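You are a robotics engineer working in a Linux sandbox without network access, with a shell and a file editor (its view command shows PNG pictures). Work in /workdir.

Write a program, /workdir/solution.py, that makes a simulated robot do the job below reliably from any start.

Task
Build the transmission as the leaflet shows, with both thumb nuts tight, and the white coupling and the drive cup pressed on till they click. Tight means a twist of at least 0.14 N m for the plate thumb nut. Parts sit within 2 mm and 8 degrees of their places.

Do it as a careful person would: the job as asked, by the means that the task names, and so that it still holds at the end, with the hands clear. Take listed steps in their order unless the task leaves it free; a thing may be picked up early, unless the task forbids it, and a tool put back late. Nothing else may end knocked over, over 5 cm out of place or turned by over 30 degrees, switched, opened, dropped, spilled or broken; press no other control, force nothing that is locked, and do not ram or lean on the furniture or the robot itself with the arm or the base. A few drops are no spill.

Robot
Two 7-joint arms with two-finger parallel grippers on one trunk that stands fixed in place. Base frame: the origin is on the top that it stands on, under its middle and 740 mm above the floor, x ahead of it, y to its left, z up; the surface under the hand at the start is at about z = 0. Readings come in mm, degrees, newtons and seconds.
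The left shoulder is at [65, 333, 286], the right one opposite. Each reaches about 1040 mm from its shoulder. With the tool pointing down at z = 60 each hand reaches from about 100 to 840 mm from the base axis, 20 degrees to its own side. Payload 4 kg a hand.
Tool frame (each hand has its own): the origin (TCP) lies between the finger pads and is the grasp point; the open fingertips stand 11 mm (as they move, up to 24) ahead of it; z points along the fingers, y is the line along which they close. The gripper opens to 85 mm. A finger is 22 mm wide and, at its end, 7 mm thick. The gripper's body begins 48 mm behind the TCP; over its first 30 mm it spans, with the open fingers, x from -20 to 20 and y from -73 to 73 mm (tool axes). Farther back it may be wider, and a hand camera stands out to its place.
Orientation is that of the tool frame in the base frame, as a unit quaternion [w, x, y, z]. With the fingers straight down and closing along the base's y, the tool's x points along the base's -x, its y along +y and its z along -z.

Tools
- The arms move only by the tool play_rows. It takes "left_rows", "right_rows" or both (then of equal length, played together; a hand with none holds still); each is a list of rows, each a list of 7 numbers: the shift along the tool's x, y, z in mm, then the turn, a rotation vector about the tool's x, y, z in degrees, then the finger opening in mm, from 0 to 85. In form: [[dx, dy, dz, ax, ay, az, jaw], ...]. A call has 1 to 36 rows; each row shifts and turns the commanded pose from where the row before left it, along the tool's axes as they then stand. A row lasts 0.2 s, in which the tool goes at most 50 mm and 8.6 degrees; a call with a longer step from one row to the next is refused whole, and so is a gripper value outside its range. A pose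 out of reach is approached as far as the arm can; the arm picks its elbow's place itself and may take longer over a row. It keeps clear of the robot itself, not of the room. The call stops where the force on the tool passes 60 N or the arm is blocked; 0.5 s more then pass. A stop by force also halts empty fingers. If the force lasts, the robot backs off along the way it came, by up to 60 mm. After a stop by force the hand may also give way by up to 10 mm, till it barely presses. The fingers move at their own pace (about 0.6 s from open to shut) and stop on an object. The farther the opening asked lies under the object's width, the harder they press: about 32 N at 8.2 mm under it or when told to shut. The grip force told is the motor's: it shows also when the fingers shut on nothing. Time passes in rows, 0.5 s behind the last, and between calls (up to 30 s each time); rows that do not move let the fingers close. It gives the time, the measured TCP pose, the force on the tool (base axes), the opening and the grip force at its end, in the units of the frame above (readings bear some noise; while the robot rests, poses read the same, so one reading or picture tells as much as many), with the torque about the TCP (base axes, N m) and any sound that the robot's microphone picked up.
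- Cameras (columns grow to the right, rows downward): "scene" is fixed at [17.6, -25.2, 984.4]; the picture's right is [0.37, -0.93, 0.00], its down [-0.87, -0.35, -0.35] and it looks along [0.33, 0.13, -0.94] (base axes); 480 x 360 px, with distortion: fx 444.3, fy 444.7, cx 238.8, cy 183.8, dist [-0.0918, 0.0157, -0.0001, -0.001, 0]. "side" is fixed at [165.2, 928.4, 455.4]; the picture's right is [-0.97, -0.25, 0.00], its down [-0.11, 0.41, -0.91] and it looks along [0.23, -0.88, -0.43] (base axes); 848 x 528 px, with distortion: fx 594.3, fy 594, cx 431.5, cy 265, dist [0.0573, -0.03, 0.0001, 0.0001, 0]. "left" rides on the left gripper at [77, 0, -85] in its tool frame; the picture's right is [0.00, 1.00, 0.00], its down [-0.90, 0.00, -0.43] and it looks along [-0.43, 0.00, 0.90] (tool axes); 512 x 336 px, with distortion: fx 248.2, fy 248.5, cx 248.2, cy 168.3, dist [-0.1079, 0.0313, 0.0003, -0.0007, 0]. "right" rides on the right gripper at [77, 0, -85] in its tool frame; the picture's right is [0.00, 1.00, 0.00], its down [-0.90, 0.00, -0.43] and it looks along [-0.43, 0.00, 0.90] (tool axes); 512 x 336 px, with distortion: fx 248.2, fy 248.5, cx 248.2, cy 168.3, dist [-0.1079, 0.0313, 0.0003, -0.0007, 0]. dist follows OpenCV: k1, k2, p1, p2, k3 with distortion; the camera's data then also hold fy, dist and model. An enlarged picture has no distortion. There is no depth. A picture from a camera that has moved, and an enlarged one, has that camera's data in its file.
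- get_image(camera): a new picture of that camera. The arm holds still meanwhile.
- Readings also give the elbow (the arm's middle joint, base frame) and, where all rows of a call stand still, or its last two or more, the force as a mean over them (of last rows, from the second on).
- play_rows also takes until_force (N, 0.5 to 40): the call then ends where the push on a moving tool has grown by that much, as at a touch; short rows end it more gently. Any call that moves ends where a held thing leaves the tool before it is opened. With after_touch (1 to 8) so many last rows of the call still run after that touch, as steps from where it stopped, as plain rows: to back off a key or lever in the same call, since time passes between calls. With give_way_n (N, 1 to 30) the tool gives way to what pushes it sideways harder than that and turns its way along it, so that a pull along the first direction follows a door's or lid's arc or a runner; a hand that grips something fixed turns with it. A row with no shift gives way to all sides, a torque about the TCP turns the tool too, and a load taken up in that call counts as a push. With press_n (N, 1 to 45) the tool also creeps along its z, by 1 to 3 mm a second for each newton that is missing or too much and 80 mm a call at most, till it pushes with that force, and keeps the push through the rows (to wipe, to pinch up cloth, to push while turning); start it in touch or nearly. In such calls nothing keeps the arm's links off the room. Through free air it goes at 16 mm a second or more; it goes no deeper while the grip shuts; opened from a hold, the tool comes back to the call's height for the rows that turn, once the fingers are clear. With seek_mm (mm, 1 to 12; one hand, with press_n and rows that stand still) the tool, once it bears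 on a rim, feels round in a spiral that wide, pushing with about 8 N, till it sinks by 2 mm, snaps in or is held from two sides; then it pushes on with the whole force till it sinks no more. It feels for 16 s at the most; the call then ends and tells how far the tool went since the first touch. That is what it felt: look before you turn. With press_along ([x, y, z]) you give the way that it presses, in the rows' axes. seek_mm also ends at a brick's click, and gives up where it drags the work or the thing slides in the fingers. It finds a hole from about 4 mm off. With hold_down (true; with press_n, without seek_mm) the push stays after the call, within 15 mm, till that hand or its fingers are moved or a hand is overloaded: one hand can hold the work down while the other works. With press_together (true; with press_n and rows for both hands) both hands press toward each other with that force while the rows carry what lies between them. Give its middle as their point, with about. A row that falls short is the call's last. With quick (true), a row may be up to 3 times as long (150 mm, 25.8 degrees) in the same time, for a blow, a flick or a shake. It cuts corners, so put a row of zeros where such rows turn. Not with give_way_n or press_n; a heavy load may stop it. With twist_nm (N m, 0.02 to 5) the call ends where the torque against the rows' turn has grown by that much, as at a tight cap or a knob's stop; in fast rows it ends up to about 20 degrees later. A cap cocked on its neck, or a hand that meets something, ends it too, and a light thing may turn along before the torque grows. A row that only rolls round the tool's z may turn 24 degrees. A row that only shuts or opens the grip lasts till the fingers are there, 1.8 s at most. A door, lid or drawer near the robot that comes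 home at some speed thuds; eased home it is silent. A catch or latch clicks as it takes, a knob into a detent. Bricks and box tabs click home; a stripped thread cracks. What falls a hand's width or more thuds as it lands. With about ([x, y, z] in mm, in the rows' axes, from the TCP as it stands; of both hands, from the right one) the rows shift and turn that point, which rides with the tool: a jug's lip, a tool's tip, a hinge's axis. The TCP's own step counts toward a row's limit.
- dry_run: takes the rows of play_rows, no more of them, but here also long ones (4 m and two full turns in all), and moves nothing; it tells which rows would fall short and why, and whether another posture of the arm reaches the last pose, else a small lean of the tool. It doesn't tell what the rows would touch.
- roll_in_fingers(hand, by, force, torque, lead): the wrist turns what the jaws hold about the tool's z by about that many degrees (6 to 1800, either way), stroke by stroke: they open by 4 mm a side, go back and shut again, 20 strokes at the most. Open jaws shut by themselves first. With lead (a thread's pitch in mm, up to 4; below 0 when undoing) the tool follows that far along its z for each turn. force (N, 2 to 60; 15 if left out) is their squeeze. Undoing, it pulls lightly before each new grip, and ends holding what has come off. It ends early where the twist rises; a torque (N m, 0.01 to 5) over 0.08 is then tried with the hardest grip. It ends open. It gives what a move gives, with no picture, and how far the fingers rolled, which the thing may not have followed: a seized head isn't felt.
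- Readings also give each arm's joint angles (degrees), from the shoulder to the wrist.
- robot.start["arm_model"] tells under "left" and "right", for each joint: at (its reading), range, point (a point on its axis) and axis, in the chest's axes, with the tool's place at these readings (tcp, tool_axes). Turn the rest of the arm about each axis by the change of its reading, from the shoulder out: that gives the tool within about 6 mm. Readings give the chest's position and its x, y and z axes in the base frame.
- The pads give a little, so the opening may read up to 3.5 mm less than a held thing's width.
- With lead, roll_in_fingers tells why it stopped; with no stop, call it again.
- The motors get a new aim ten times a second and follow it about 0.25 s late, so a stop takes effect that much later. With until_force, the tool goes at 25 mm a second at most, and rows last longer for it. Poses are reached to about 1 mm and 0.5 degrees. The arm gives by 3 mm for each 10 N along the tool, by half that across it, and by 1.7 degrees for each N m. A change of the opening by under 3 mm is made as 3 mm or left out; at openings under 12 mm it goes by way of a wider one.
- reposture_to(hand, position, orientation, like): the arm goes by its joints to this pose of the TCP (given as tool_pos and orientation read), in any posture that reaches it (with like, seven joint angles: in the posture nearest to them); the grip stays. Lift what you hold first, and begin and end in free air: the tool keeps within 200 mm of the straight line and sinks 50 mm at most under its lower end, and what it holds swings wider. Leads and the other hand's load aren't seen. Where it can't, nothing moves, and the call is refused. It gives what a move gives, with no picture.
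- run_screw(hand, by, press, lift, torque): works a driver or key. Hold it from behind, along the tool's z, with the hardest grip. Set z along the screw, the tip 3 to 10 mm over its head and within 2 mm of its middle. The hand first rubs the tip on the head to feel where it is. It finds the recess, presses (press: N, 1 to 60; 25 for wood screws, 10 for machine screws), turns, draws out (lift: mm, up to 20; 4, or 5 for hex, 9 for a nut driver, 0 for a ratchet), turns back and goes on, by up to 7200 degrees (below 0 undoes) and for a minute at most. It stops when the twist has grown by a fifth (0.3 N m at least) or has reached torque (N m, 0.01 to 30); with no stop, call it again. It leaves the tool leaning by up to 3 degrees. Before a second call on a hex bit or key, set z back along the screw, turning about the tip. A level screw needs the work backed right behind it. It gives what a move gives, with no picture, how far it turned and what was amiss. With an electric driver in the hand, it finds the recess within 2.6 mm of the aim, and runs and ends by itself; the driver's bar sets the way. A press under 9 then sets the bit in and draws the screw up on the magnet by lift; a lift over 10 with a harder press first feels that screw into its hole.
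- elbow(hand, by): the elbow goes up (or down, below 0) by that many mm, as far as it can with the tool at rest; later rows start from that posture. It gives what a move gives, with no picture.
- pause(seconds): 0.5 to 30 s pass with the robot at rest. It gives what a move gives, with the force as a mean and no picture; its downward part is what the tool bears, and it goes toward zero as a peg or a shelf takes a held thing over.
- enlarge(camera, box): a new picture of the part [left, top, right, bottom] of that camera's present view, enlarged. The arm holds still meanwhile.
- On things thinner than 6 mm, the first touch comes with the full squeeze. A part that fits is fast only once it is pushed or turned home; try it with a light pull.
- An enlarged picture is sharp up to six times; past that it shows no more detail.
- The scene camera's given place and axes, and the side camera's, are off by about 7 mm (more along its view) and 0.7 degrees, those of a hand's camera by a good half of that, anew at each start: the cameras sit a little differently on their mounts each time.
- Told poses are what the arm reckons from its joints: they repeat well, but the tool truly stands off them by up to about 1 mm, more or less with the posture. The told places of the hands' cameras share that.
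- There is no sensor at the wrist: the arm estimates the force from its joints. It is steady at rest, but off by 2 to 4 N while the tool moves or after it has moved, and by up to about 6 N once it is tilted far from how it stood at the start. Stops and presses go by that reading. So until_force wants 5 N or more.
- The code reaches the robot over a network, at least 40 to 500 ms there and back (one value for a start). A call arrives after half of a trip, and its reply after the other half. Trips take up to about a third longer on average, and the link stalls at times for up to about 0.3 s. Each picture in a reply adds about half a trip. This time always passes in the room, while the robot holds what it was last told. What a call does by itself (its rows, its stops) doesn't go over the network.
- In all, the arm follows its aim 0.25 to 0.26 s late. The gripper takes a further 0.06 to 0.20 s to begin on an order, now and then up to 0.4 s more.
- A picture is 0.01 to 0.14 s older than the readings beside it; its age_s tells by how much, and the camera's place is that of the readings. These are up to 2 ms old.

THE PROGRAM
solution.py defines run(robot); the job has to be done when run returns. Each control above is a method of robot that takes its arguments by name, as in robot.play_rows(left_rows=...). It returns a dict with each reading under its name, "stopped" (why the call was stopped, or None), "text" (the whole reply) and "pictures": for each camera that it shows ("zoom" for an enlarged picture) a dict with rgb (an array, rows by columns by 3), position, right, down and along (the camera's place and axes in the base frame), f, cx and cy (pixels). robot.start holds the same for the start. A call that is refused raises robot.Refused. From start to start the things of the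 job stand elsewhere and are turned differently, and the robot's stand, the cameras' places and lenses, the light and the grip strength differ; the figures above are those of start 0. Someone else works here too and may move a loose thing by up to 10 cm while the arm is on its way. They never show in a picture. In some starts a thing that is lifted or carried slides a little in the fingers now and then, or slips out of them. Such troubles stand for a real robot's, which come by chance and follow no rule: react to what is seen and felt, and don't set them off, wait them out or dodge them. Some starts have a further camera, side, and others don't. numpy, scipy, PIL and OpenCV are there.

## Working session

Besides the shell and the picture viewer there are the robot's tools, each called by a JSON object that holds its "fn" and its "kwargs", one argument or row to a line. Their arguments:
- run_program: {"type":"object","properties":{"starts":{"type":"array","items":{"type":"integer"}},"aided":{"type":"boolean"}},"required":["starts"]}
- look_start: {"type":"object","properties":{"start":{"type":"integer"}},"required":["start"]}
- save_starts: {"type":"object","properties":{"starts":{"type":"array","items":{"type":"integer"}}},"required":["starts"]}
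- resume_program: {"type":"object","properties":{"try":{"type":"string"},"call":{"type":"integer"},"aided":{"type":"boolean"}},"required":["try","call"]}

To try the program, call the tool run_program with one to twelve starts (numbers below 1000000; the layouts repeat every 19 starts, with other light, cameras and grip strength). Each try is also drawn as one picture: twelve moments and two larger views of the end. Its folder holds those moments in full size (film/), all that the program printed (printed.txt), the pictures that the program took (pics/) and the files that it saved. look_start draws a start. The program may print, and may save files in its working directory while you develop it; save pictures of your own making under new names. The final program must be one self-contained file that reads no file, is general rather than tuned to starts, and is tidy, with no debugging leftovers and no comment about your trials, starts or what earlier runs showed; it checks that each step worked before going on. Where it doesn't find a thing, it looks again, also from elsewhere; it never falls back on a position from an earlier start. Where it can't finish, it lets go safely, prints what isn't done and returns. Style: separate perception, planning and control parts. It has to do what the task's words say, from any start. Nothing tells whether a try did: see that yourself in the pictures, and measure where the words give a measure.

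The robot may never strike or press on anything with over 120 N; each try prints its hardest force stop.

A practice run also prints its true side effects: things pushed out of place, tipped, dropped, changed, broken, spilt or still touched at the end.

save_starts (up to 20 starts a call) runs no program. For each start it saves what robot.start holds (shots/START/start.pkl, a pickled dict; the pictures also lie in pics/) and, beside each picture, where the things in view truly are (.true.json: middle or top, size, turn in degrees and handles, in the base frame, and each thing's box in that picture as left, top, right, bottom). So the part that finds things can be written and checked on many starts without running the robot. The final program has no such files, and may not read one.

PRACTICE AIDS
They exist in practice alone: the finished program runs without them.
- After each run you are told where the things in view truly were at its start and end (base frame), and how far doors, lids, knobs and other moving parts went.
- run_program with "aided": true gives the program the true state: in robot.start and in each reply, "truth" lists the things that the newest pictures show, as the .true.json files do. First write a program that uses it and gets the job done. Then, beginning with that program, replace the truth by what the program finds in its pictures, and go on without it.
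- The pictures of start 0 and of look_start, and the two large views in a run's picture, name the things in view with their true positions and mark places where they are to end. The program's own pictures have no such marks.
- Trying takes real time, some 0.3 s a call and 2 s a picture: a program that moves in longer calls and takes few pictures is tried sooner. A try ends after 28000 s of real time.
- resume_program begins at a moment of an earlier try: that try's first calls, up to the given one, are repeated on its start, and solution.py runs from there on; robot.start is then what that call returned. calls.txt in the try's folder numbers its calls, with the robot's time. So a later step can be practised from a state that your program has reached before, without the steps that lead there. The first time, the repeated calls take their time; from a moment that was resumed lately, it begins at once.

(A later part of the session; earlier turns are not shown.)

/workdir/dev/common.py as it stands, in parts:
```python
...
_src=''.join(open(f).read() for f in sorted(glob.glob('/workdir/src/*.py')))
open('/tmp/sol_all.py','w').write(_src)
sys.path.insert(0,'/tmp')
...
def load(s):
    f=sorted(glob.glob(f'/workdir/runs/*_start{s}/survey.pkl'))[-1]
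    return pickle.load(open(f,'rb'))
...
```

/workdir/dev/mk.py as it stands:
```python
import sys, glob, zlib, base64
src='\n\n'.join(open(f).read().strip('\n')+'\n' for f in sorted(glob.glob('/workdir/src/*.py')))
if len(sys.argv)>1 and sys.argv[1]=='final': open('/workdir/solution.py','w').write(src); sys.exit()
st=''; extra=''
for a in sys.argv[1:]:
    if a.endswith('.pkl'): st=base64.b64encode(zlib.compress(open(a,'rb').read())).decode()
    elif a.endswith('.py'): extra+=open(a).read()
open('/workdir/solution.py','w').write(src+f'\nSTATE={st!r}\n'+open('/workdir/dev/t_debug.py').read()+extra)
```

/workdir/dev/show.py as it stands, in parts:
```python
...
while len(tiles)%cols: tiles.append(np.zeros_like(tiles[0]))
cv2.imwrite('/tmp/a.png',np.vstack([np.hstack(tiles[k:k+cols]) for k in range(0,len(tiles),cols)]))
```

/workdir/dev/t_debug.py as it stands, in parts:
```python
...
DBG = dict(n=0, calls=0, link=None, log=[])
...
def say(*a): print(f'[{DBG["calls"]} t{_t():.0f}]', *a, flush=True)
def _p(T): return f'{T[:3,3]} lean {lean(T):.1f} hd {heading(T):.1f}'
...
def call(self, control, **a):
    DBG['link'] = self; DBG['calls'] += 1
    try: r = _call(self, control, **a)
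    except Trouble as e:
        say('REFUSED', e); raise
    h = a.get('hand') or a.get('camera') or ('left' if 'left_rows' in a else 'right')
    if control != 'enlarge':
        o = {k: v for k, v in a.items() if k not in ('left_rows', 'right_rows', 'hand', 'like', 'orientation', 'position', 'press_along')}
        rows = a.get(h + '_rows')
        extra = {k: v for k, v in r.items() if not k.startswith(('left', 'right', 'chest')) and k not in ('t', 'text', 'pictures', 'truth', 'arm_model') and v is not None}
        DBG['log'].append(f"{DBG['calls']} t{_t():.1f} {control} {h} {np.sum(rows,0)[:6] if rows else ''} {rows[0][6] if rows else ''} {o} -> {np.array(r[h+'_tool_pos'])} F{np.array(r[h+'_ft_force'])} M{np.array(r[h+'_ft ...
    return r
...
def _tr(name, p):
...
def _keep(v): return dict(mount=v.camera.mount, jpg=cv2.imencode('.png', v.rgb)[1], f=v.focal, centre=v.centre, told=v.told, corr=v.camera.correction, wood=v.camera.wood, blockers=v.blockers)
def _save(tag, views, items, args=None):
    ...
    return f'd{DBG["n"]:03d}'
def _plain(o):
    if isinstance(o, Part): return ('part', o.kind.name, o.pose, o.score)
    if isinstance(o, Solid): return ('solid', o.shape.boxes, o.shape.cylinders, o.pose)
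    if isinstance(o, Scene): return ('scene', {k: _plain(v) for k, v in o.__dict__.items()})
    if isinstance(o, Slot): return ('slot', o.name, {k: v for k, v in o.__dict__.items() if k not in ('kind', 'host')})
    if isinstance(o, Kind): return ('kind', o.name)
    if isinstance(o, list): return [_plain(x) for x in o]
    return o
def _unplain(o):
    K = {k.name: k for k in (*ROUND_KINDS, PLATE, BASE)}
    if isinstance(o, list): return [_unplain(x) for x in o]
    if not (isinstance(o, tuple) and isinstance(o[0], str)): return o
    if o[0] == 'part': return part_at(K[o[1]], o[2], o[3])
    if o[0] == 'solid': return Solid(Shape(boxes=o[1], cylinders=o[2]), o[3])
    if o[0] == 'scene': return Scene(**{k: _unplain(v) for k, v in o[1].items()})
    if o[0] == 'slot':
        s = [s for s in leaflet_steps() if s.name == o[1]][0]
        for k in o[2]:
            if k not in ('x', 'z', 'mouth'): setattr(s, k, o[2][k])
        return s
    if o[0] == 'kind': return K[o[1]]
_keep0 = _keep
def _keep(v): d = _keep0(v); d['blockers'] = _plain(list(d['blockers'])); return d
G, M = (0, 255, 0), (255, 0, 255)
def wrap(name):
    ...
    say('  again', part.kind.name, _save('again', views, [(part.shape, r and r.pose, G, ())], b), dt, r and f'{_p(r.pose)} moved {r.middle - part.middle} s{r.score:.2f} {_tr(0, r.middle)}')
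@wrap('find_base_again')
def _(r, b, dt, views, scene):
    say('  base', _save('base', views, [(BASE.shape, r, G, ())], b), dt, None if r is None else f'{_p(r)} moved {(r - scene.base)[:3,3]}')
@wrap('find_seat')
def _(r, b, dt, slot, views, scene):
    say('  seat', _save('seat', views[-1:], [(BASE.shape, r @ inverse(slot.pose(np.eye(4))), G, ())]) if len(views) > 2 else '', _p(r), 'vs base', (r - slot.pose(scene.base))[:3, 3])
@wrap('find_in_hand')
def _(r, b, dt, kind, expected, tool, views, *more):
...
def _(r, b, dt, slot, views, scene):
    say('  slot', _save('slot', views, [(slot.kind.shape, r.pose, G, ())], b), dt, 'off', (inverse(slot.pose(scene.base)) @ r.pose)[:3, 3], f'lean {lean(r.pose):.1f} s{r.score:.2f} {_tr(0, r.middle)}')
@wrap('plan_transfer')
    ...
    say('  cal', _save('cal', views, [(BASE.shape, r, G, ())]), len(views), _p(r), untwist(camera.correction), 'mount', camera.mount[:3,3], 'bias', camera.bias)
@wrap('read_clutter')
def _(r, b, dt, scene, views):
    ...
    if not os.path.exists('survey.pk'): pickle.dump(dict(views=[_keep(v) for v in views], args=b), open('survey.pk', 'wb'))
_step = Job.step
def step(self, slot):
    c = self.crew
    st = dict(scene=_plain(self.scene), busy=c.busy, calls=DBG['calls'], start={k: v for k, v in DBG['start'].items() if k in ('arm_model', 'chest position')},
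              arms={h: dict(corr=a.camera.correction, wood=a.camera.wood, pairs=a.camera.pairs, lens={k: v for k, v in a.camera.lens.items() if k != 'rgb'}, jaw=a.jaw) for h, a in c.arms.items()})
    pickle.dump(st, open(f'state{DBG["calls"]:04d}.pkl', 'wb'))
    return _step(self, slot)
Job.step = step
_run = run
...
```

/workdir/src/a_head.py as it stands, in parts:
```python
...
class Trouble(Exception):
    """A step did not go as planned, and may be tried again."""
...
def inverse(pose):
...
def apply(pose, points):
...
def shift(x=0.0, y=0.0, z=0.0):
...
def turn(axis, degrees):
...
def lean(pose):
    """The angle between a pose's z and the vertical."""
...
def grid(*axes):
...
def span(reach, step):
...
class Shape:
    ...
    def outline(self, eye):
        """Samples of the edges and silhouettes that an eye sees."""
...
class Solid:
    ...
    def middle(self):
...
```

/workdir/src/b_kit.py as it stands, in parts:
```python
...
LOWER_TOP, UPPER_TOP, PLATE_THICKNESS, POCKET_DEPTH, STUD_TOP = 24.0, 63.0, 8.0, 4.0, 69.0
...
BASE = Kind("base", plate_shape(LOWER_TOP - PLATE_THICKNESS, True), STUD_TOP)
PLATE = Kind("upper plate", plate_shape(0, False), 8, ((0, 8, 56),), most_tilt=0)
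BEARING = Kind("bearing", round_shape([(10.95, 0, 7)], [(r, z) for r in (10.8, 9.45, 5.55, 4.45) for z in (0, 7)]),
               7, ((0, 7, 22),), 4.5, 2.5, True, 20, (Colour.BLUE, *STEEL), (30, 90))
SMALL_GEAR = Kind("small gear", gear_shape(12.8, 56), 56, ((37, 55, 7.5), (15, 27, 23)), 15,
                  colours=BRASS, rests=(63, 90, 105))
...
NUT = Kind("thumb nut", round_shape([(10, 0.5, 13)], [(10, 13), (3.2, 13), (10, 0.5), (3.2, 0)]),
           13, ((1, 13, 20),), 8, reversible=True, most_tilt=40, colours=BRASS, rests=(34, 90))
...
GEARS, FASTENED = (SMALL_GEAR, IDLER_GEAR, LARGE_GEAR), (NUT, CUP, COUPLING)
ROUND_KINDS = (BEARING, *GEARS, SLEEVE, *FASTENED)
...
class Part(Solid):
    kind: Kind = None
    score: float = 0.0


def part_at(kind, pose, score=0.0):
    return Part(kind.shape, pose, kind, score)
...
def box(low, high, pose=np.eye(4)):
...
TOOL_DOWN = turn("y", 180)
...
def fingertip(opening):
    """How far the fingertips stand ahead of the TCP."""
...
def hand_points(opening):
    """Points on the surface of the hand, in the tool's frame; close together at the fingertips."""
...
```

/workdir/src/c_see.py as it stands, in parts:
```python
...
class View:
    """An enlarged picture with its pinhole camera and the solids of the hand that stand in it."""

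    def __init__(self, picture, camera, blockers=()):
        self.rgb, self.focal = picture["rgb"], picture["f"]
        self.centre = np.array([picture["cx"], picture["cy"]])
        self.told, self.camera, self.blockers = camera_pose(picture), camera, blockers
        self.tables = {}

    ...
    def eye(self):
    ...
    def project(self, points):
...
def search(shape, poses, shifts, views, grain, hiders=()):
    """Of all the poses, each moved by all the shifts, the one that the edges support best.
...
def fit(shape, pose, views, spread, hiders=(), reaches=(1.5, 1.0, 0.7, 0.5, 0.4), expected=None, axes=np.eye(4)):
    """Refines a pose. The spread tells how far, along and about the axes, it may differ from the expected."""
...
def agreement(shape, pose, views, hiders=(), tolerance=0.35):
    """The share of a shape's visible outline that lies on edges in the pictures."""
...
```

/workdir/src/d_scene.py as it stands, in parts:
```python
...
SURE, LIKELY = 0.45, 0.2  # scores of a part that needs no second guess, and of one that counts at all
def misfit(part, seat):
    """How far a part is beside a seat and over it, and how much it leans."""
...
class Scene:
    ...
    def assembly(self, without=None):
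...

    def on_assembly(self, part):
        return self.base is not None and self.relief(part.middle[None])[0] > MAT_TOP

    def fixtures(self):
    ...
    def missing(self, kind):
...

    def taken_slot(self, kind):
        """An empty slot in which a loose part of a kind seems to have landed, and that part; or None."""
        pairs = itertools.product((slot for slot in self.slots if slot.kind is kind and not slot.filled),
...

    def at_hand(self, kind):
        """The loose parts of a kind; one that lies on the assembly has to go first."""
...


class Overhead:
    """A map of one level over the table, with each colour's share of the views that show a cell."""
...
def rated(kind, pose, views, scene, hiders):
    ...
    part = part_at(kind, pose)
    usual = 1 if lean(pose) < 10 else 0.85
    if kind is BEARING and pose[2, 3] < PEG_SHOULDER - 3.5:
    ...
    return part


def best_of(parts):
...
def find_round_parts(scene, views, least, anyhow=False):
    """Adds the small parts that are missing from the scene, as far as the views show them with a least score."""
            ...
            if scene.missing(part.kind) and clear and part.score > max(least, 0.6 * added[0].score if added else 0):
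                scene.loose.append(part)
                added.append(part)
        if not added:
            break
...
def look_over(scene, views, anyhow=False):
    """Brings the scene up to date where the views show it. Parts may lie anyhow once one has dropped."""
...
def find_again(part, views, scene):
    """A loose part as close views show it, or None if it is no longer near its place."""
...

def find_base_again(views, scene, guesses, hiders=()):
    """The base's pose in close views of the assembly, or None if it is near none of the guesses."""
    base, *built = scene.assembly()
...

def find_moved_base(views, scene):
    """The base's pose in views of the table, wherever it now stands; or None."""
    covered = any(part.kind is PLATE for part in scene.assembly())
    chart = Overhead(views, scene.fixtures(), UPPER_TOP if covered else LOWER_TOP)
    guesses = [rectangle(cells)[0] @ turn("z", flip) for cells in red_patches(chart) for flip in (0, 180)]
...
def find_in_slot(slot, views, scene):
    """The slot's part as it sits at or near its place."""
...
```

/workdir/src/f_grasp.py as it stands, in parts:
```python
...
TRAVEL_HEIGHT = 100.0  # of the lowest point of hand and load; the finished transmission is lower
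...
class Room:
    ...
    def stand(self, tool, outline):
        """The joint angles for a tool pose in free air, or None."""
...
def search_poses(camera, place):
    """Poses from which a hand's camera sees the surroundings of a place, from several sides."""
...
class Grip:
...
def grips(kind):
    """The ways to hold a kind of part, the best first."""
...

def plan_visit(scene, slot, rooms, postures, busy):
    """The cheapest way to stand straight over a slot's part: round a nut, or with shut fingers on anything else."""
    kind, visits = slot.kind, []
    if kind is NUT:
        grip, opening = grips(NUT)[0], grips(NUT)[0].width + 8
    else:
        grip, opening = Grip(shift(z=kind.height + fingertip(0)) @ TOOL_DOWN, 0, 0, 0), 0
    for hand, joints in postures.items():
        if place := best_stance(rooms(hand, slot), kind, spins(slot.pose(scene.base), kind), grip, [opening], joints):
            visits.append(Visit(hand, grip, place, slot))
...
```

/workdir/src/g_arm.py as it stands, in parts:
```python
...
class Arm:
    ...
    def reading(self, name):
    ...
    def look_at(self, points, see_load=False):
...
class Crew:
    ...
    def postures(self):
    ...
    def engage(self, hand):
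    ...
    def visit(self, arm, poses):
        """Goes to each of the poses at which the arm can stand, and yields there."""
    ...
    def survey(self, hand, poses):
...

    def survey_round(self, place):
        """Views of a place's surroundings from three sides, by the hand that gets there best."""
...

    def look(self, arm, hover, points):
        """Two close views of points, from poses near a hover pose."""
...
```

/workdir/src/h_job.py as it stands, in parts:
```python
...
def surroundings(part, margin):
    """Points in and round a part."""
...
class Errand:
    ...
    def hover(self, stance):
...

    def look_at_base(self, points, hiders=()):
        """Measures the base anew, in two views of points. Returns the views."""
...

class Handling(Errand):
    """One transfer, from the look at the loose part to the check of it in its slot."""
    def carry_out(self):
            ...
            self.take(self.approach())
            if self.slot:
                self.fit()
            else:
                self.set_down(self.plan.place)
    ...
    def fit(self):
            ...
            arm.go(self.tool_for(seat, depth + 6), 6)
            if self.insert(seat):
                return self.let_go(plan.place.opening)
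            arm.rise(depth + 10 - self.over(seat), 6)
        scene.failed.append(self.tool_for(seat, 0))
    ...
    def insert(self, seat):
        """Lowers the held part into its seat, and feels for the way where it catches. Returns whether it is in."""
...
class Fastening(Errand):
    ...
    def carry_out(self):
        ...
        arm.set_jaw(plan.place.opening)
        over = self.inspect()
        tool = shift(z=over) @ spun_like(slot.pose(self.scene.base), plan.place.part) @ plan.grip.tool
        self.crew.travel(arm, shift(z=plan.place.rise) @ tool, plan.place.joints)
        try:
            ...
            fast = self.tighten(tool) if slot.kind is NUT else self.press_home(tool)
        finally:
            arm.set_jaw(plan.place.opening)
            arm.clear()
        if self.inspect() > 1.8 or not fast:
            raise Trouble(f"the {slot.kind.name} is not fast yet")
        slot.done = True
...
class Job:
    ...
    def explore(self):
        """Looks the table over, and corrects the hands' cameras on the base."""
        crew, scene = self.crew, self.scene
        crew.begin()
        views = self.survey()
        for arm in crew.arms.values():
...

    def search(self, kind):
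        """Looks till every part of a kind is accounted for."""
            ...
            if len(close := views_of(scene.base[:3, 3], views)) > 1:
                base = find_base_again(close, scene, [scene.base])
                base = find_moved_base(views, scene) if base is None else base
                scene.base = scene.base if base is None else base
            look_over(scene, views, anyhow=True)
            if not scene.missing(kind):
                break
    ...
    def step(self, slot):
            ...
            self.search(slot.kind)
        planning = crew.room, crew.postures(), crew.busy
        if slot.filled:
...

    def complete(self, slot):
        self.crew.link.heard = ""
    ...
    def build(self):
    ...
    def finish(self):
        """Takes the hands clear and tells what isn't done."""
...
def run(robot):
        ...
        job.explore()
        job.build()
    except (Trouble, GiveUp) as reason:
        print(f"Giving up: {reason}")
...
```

```bash
cd /workdir; cat > dev/ed.py <<'EOF'
A,B,C,D,E,F,G,H=['/workdir/src/'+n for n in ('a_head.py','b_kit.py','c_see.py','d_scene.py','e_plan.py','f_grasp.py','g_arm.py','h_job.py')]
T='/workdir/dev/t_debug.py'
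def sub(f, old, new, count=1):
    s=open(f).read()
    assert old in s, (f, old)
    open(f,'w').write(s.replace(old,new,count))
def between(f, start, end, new):
    s=open(f).read(); a=s.index(start); b=s.index(end,a+1) if end else len(s)
    open(f,'w').write(s[:a]+new+s[b:])
EOF
cd dev; python3 - <<'EOF'
from ed import *
between(D,'    def taken_slot(','    def at_hand(','''    def claim(self):
        """Gives the loose parts that seem to have landed in an empty slot of their kind to that slot."""
        for slot, part in itertools.product(self.slots, self.loose):
            if part.kind is slot.kind and not slot.filled and part in self.loose:
                if (np.abs(misfit(part, slot.pose(self.base))) < (3, 4.5, 15)).all():
                    slot.filled = True
                    self.loose.remove(part)

''')
between(D,'def find_base_again(','def find_moved_base','''def find_base_again(views, scene, guesses, doubtful=None):
    """The base's pose in close views of the assembly, or None if it is near none of the guesses.
    The part in a doubtful slot is not relied on."""
    base, *built = scene.assembly()
    covered = scene.covered() and not (doubtful and doubtful.kind is PLATE)
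    lead, found = next(part for part in built if part.kind is PLATE) if covered else base, []
    for guess in guesses:
        move = guess @ inverse(base.pose)
        others = [Solid(part.shape, move @ part.pose) for part in (base, *built) if part is not lead]
        pose = search(lead.shape, [move @ lead.pose @ turn("z", a) for a in span(1.5, 1.5)],
                      grid(span(7, 0.8), span(7, 0.8), span(1.5, 1.5)), views, 0.8, others)
        pose = fit(lead.shape, pose, views, (3, 3, 1.5, 0.15, 0.15, 2), others, (2, 1.5, 1, 0.7, 0.5, 0.4))
        found.append(part_at(BASE, pose @ inverse(lead.pose) @ base.pose, agreement(lead.shape, pose, views, others)))
    return best_of(found) if found and best_of(found).score > 0.35 else None


''')
sub(D,'''    covered = any(part.kind is PLATE for part in scene.assembly())
    chart = Overhead(views, scene.fixtures(), UPPER_TOP if covered else LOWER_TOP)''','''    chart = Overhead(views, scene.fixtures(), UPPER_TOP if scene.covered() else LOWER_TOP)''')
sub(D,'''    def on_assembly(self''','''    def covered(self):
        return any(slot.filled and slot.kind is PLATE for slot in self.slots)

    def on_assembly(self''')
sub(D,"The base's pose in close views of the assembly, or None","The base in close views of the assembly, or None")
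sub(D,"The base's pose in views of the table","The base in views of the table")
between(H,'    def look_at_base(','class Handling','''    def look_at_base(self, points):
        """Measures the base anew, in two views of points. Returns the views."""
        views = self.crew.look(self.arm, self.hover(self.plan.place), points)
        base = find_base_again(views, self.scene, [self.scene.base], self.slot)
        if base is None:
            self.scene.doubt = self.scene.base[:3, 3]
            raise Trouble("the base is no longer where it was")
        self.scene.base = base.pose
        return views

    def inspect(self):
        """Makes sure that the slot's part is in it. Returns how far over its seat it is."""
        scene, slot, kind = self.scene, self.slot, self.slot.kind
        reach = 95 if kind is PLATE else 42
        views = self.look_at_base(apply(slot.pose(scene.base), grid(span(reach, reach), (-32, 0, 32), (0, kind.height))))
        found = find_in_slot(slot, views, scene)
        limits = (1.8, slot.mouth - slot.z, 12) if kind in FASTENED else (1.8, 1.8, 6)
        aside, over, tilt = misfit(found, slot.pose(scene.base))
        if found.score > 0.3 and np.less((aside, over, tilt), limits).all():
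            return over
        slot.filled = False
        if found.score > SURE:
            scene.loose.append(found)
        else:
            scene.doubt = found.middle
        raise Trouble(f"the {kind.name} is not in its place")

    def carry_out(self):
        self.inspect()
        self.slot.done = True


''')
sub(H,'''        if self.slot:
            self.inspect()
''','''        if self.slot and self.kind not in FASTENED:
            super().carry_out()
''')
sub(H,'''            if self.insert(seat):
''','''            if self.insert(seat):
                slot.filled = True
''')
sub(H,'''        if self.inspect() > 1.8 or not fast:
''','''        over = self.inspect()
        if not (over < 1.8 and fast or over < 0.9 and slot.kind is not NUT):
''')
sub(H,'''                base = find_base_again(close, scene, [scene.base])
                base = find_moved_base(views, scene) if base is None else base
                scene.base = scene.base if base is None else base
            look_over(scene, views, anyhow=True)
''','''                if base := find_base_again(close, scene, [scene.base]) or find_moved_base(views, scene):
                    scene.base = base.pose
            look_over(scene, views, anyhow=True)
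            scene.claim()
''')
between(H,'        planning = crew.room','    def complete','''        plan = (plan_visit if slot.filled else plan_transfer)(scene, slot, crew.room, crew.postures(), crew.busy)
        errand = Handling if not slot.filled else Fastening if slot.kind in FASTENED else Errand
        errand(crew, plan).carry_out()

''')
between(F,'def plan_visit','    for hand, joints in postures','''def plan_visit(scene, slot, rooms, postures, busy):
    """The cheapest way to stand straight over a slot's part: round a nut, with shut fingers
    on cup or coupling, and well clear of anything else."""
    kind, visits = slot.kind, []
    height = kind.height if kind in FASTENED else TRAVEL_HEIGHT - slot.z
    grip, opening = Grip(shift(z=height + fingertip(0)) @ TOOL_DOWN, 0, 0, 0), 0
    if kind is NUT:
        grip, opening = grips(NUT)[0], grips(NUT)[0].width + 8
''')
between(T,"@wrap('find_base_again')","@wrap('find_seat')",'''@wrap('find_base_again')
def _(r, b, dt, views, scene, *more):
    say('  base', _save('base', views, [(BASE.shape, r and r.pose, G, ())], b), dt, r and f'{_p(r.pose)} moved {(r.pose - scene.base)[:3,3]} s{r.score:.2f}')
''')
between(T,"@wrap('find_seat')","@wrap('find_in_hand')",'''@wrap('find_seat')
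def _(r, b, dt, slot, views, scene):
    if len(views) > 2: say('  seat', _save('seat', views[-1:], [(BASE.shape, r @ inverse(slot.pose(np.eye(4))), G, ())], b), 'vs base', (r - slot.pose(scene.base))[:3, 3], 'alone', (_seat(slot, views[-1:], scene) - r)[:3, 3])
''')
sub(T,"G, M = (0","_seat = find_seat\nG, M = (0")
sub(T,"""'off', (inverse(slot.pose(scene.base)) @ r.pose)[:3, 3], f'lean {lean(r.pose):.1f} s""","""slot.kind.name, 'misfit', np.array(misfit(r, slot.pose(scene.base))), f's""")
between(T,"@wrap('read_clutter')","_step = Job.step",'''@wrap('still_there')
def _(r, b, dt, part, views, last, hiders):
    say('  there', r, f'{part.pose[:3,3]} {agreement(part.shape, part.pose, [last], hiders):.2f}/{agreement(part.shape, part.pose, views, hiders):.2f}', _save('there', [last], [(part.shape, part.pose, G, ())], b))
@wrap('plan_visit')
def _(r, b, dt, scene, slot, *more):
    say('VISIT', slot.name, dt, r.hand)
@wrap('look_over')
def _(r, b, dt, scene, views, *more):
    DBG['n'] += 1
    old = [x[2][:3, 3] for x in b[0][1]['loose']]
    new = [p for p in scene.loose if all(np.linalg.norm(p.pose[:3, 3] - o) > 4 for o in old)]
    say('  over', f'd{DBG["n"]:03d}', dt, len(views), 'views; missing', [k.name for k in (*ROUND_KINDS, PLATE) if scene.missing(k)], 'new', ' '.join(f"{p.kind.name} {p.middle.round()} L{lean(p.pose):.0f} s{p.score:.2f} {'T' if _tr(0, p.middle) else ''};" for p in new))
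    pickle.dump(dict(views=[_keep(v) for v in views], args=b), open(f'd{DBG["n"]:03d}_over.pkl', 'wb'))
_over = Handling.over
def over(self, seat):
    r = _over(self, seat)
    if DBG.get('lastover') != DBG['calls']: say('  touch', self.kind.name, f'over {r:.1f}', (self.arm.pose @ self.arm.load.pose - seat)[:2, 3], 'F', self.arm.reading('ft_force'))
    DBG['lastover'] = DBG['calls']
    return r
Handling.over = over
''')
sub(T,"    return _step(self, slot)\n","""    try: return _step(self, slot)
    except Trouble as e:
        DBG.setdefault('troubles', []).append(f'{DBG["calls"]}:{slot.name}:{str(e)[:70]}'); raise
""")
sub(T,"            job.build()\n","""            try: job.build()
            except (Trouble, GiveUp) as e: print('Giving up', e)
            job.finish()
""")
sub(T,"    finally:\n","    finally:\n        print(' ' * 1200); print('TROUBLES', len(DBG.get('troubles', [])), DBG.get('troubles', [])[:8], f'cpu {time.process_time():.0f}')\n")
sub(T,"    if isinstance(o, list): return [_plain(x) for x in o]","    if isinstance(o, View): return ('view', _keep(o))\n    if isinstance(o, list): return [_plain(x) for x in o]")
sub(T,"    if o[0] == 'kind': return K[o[1]]","    if o[0] == 'kind': return K[o[1]]\n    return o")
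sub(T,"    if control != 'enlarge':\n","    if r.get('heard') or (r.get('stopped') and 'until_force' not in a) or control == 'roll_in_fingers': say('  ..', control, r.get('fingers rolled', ''), r.get('heard') or '', str(r.get('stopped'))[:90])\n    if control != 'enlarge':\n")
EOF
cd ..; python3 dev/mk.py; python3 -m pyflakes solution.py 2>/dev/null | head -20; python3 -c "import ast;ast.parse(open('solution.py').read())"; cat > dev/rp.py <<'EOF'
# replay helpers: load debug pkls
import sys, pickle, glob, os, time
sys.path.insert(0,'/tmp')
_src=''.join(open(f).read() for f in sorted(glob.glob('/workdir/src/*.py')))
_dbg=open('/workdir/dev/t_debug.py').read()
_dbg=_dbg[_dbg.index('def _plain'):_dbg.index('_keep0 =')]
open('/tmp/sol_all.py','w').write(_src+_dbg.replace('_plain','plain').replace('_unplain','unplain'))
from sol_all import *
import sol_all
np.set_printoptions(precision=2,suppress=True,linewidth=180)
class Cam:
    def __init__(s,d): s.correction,s.wood,s.mount=d['corr'],d['wood'],d['mount']
def view(d):
    t=d['told']; v=View(dict(rgb=cv2.imdecode(d['jpg'],1),f=d['f'],cx=d['centre'][0],cy=d['centre'][1],right=t[:3,0],down=t[:3,1],along=t[:3,2],position=t[:3,3]),Cam(d),unplain(d['blockers']))
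    return v
def load(pat):
    f=sorted(glob.glob(pat if pat.endswith(('pkl','pk')) else '/workdir/runs/'+pat+'*.pkl'))[-1]
    o=pickle.load(open(f,'rb')); args=unplain(o['args'])
    args=[view(a[1]) if isinstance(a,tuple) and a[0]=='view' else a for a in args]
    return [view(d) for d in o['views']], args
def draw(v,items,hid=()):
    im=v.rgb.copy()
    for sh,pose,col in items:
        for x,y in v.project(v.outline(sh,pose,hid)[0]): im[int(round(y)),int(round(x))]=col
    return cv2.resize(im,(512,336))
def montage(ims,cols=3,name='/tmp/a.png'):
    ims=list(ims)
    while len(ims)%cols: ims.append(np.zeros_like(ims[0]))
    cv2.imwrite(name,np.vstack([np.hstack(ims[k:k+cols]) for k in range(0,len(ims),cols)])[...,::-1])
def pp(p): return None if p is None else f'{p.kind.name} {p.middle.round(1)} L{lean(p.pose):.0f} s{p.score:.2f}'
EOF
cd dev; python3 - <<'EOF'
from rp import *
for s in (23,25,0,21):
    V,(scene,)=load(f'/workdir/runs/014_start{s}/survey.pk')
    old=scene.loose; scene.loose=[]; scene.clutter=[]
    t=time.time(); look_over(scene,V); print(s,len(old),len(scene.loose),len(scene.clutter),round(time.time()-t,1), [pp(p) for p in scene.loose if min(np.linalg.norm(p.middle-o.middle) for o in old if o.kind is p.kind)>1])
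    # remove the coupling and search anyhow with its place hidden
    for kind in (BEARING,SMALL_GEAR):
        p=[q for q in scene.loose if q.kind is kind][0]; scene.loose.remove(p); scene.leads.append(box((-35,-35,0),(35,35,20),shift(*p.middle[:2])))
        t=time.time(); n=len(scene.loose); find_round_parts(scene,V,0.05,True); print('  false',[pp(q) for q in scene.loose[n:]],round(time.time()-t,1))
        scene.loose=scene.loose[:n]+[p]; scene.leads.pop()
EOF
```

```text
23 16 16 16 26.7 []
  false ['bearing [246.3 326.3  18.4] L5 s0.69'] 27.1
  false ['small gear [154.4  77.9  27. ] L0 s0.40'] 54.7
25 16 16 15 36.6 ['coupling [418.5 -34.4   8.1] L177 s0.24']
  false ['bearing [241.3 323.5  18.9] L4 s0.68'] 26.8
  false ['small gear [ 96.4 211.3  30.5] L0 s0.38'] 56.7
0 16 16 15 16.8 []
  false ['bearing [295.1 318.5  18.2] L4 s0.65'] 22.5
  false ['small gear [529.3 351.3  28. ] L0 s0.41'] 51.5
21 16 16 15 31.2 []
  false ['bearing [192.  212.1  19.9] L44 s0.48'] 29.5
  false ['small gear [231.8 398.5  30.6] L1 s0.39'] 66.5
```

```bash
cd /workdir/dev; python3 - <<'EOF'
from ed import *
sub(B,'''    score: float = 0.0

''','''    score: float = 0.0
    unsure: bool = False  # whether it wants a close look before anything is planned for it

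''')
sub(D,'''                scene.loose.append(part)
                added.append(part)
''','''                part.unsure = anyhow or part.score < 0.3 or lean(part.pose) > 10
                scene.loose.append(part)
                added.append(part)
''')
sub(D,"usual = 1 if lean(pose) < 10 else 0.85","usual = 1 if lean(pose) < 10 else 0.85 if lean(pose) < 150 else 0.75")
between(G,'    def survey_round','    def look(','''    def sides(self, place):
        """The hand that can best look at a place from three sides, and its poses."""
        choices = {}
        for hand, arm in self.arms.items():
            room, poses = self.room(hand), search_poses(arm.camera, place)
            choices[hand] = [pose for pose in poses if room.stand(pose, hand_points(FULL_OPENING)) is not None][:3]
        return max(choices.items(), key=lambda choice: (len(choice[1]), choice[0] == self.busy))

    def survey_round(self, place):
        return self.survey(*self.sides(place))

    def close_up(self, points):
        hand, poses = self.sides(points.mean(0))
        arm = self.engage(hand)
        return [arm.look_at(points) for _ in self.visit(arm, poses)]

''')
sub(H,'''    def search(self, kind):''','''    def examine(self, kind):
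        """Takes a close look at the parts of a kind that the wide views left unsure."""
        scene = self.scene
        for part in [part for part in scene.loose if part.kind is kind and part.unsure]:
            part.unsure = False
            if views := self.crew.close_up(surroundings(part, 14)):
                found = find_again(part, views, scene)
                scene.loose.remove(part)
                (scene.loose if found else scene.mistaken).append(found or part)
        scene.claim()

    def search(self, kind):''')
sub(H,'''            scene.claim()
            if not''','''            self.examine(kind)
            if not''')
sub(H,'''        crew, scene = self.crew, self.scene
        if scene.doubt''','''        crew, scene = self.crew, self.scene
        self.examine(slot.kind)
        if scene.doubt''')
sub(H,'''        scene.claim()

''','''        
''')
s=open(H).read().replace("found or part)\n        \n","found or part)\n\n"); open(H,'w').write(s)
sub(H,'''            self.examine(kind)
            if not''','''            self.examine(kind)
            scene.claim()
            if not''')
EOF
cd ..; python3 dev/mk.py
```

```text
(no output)
```

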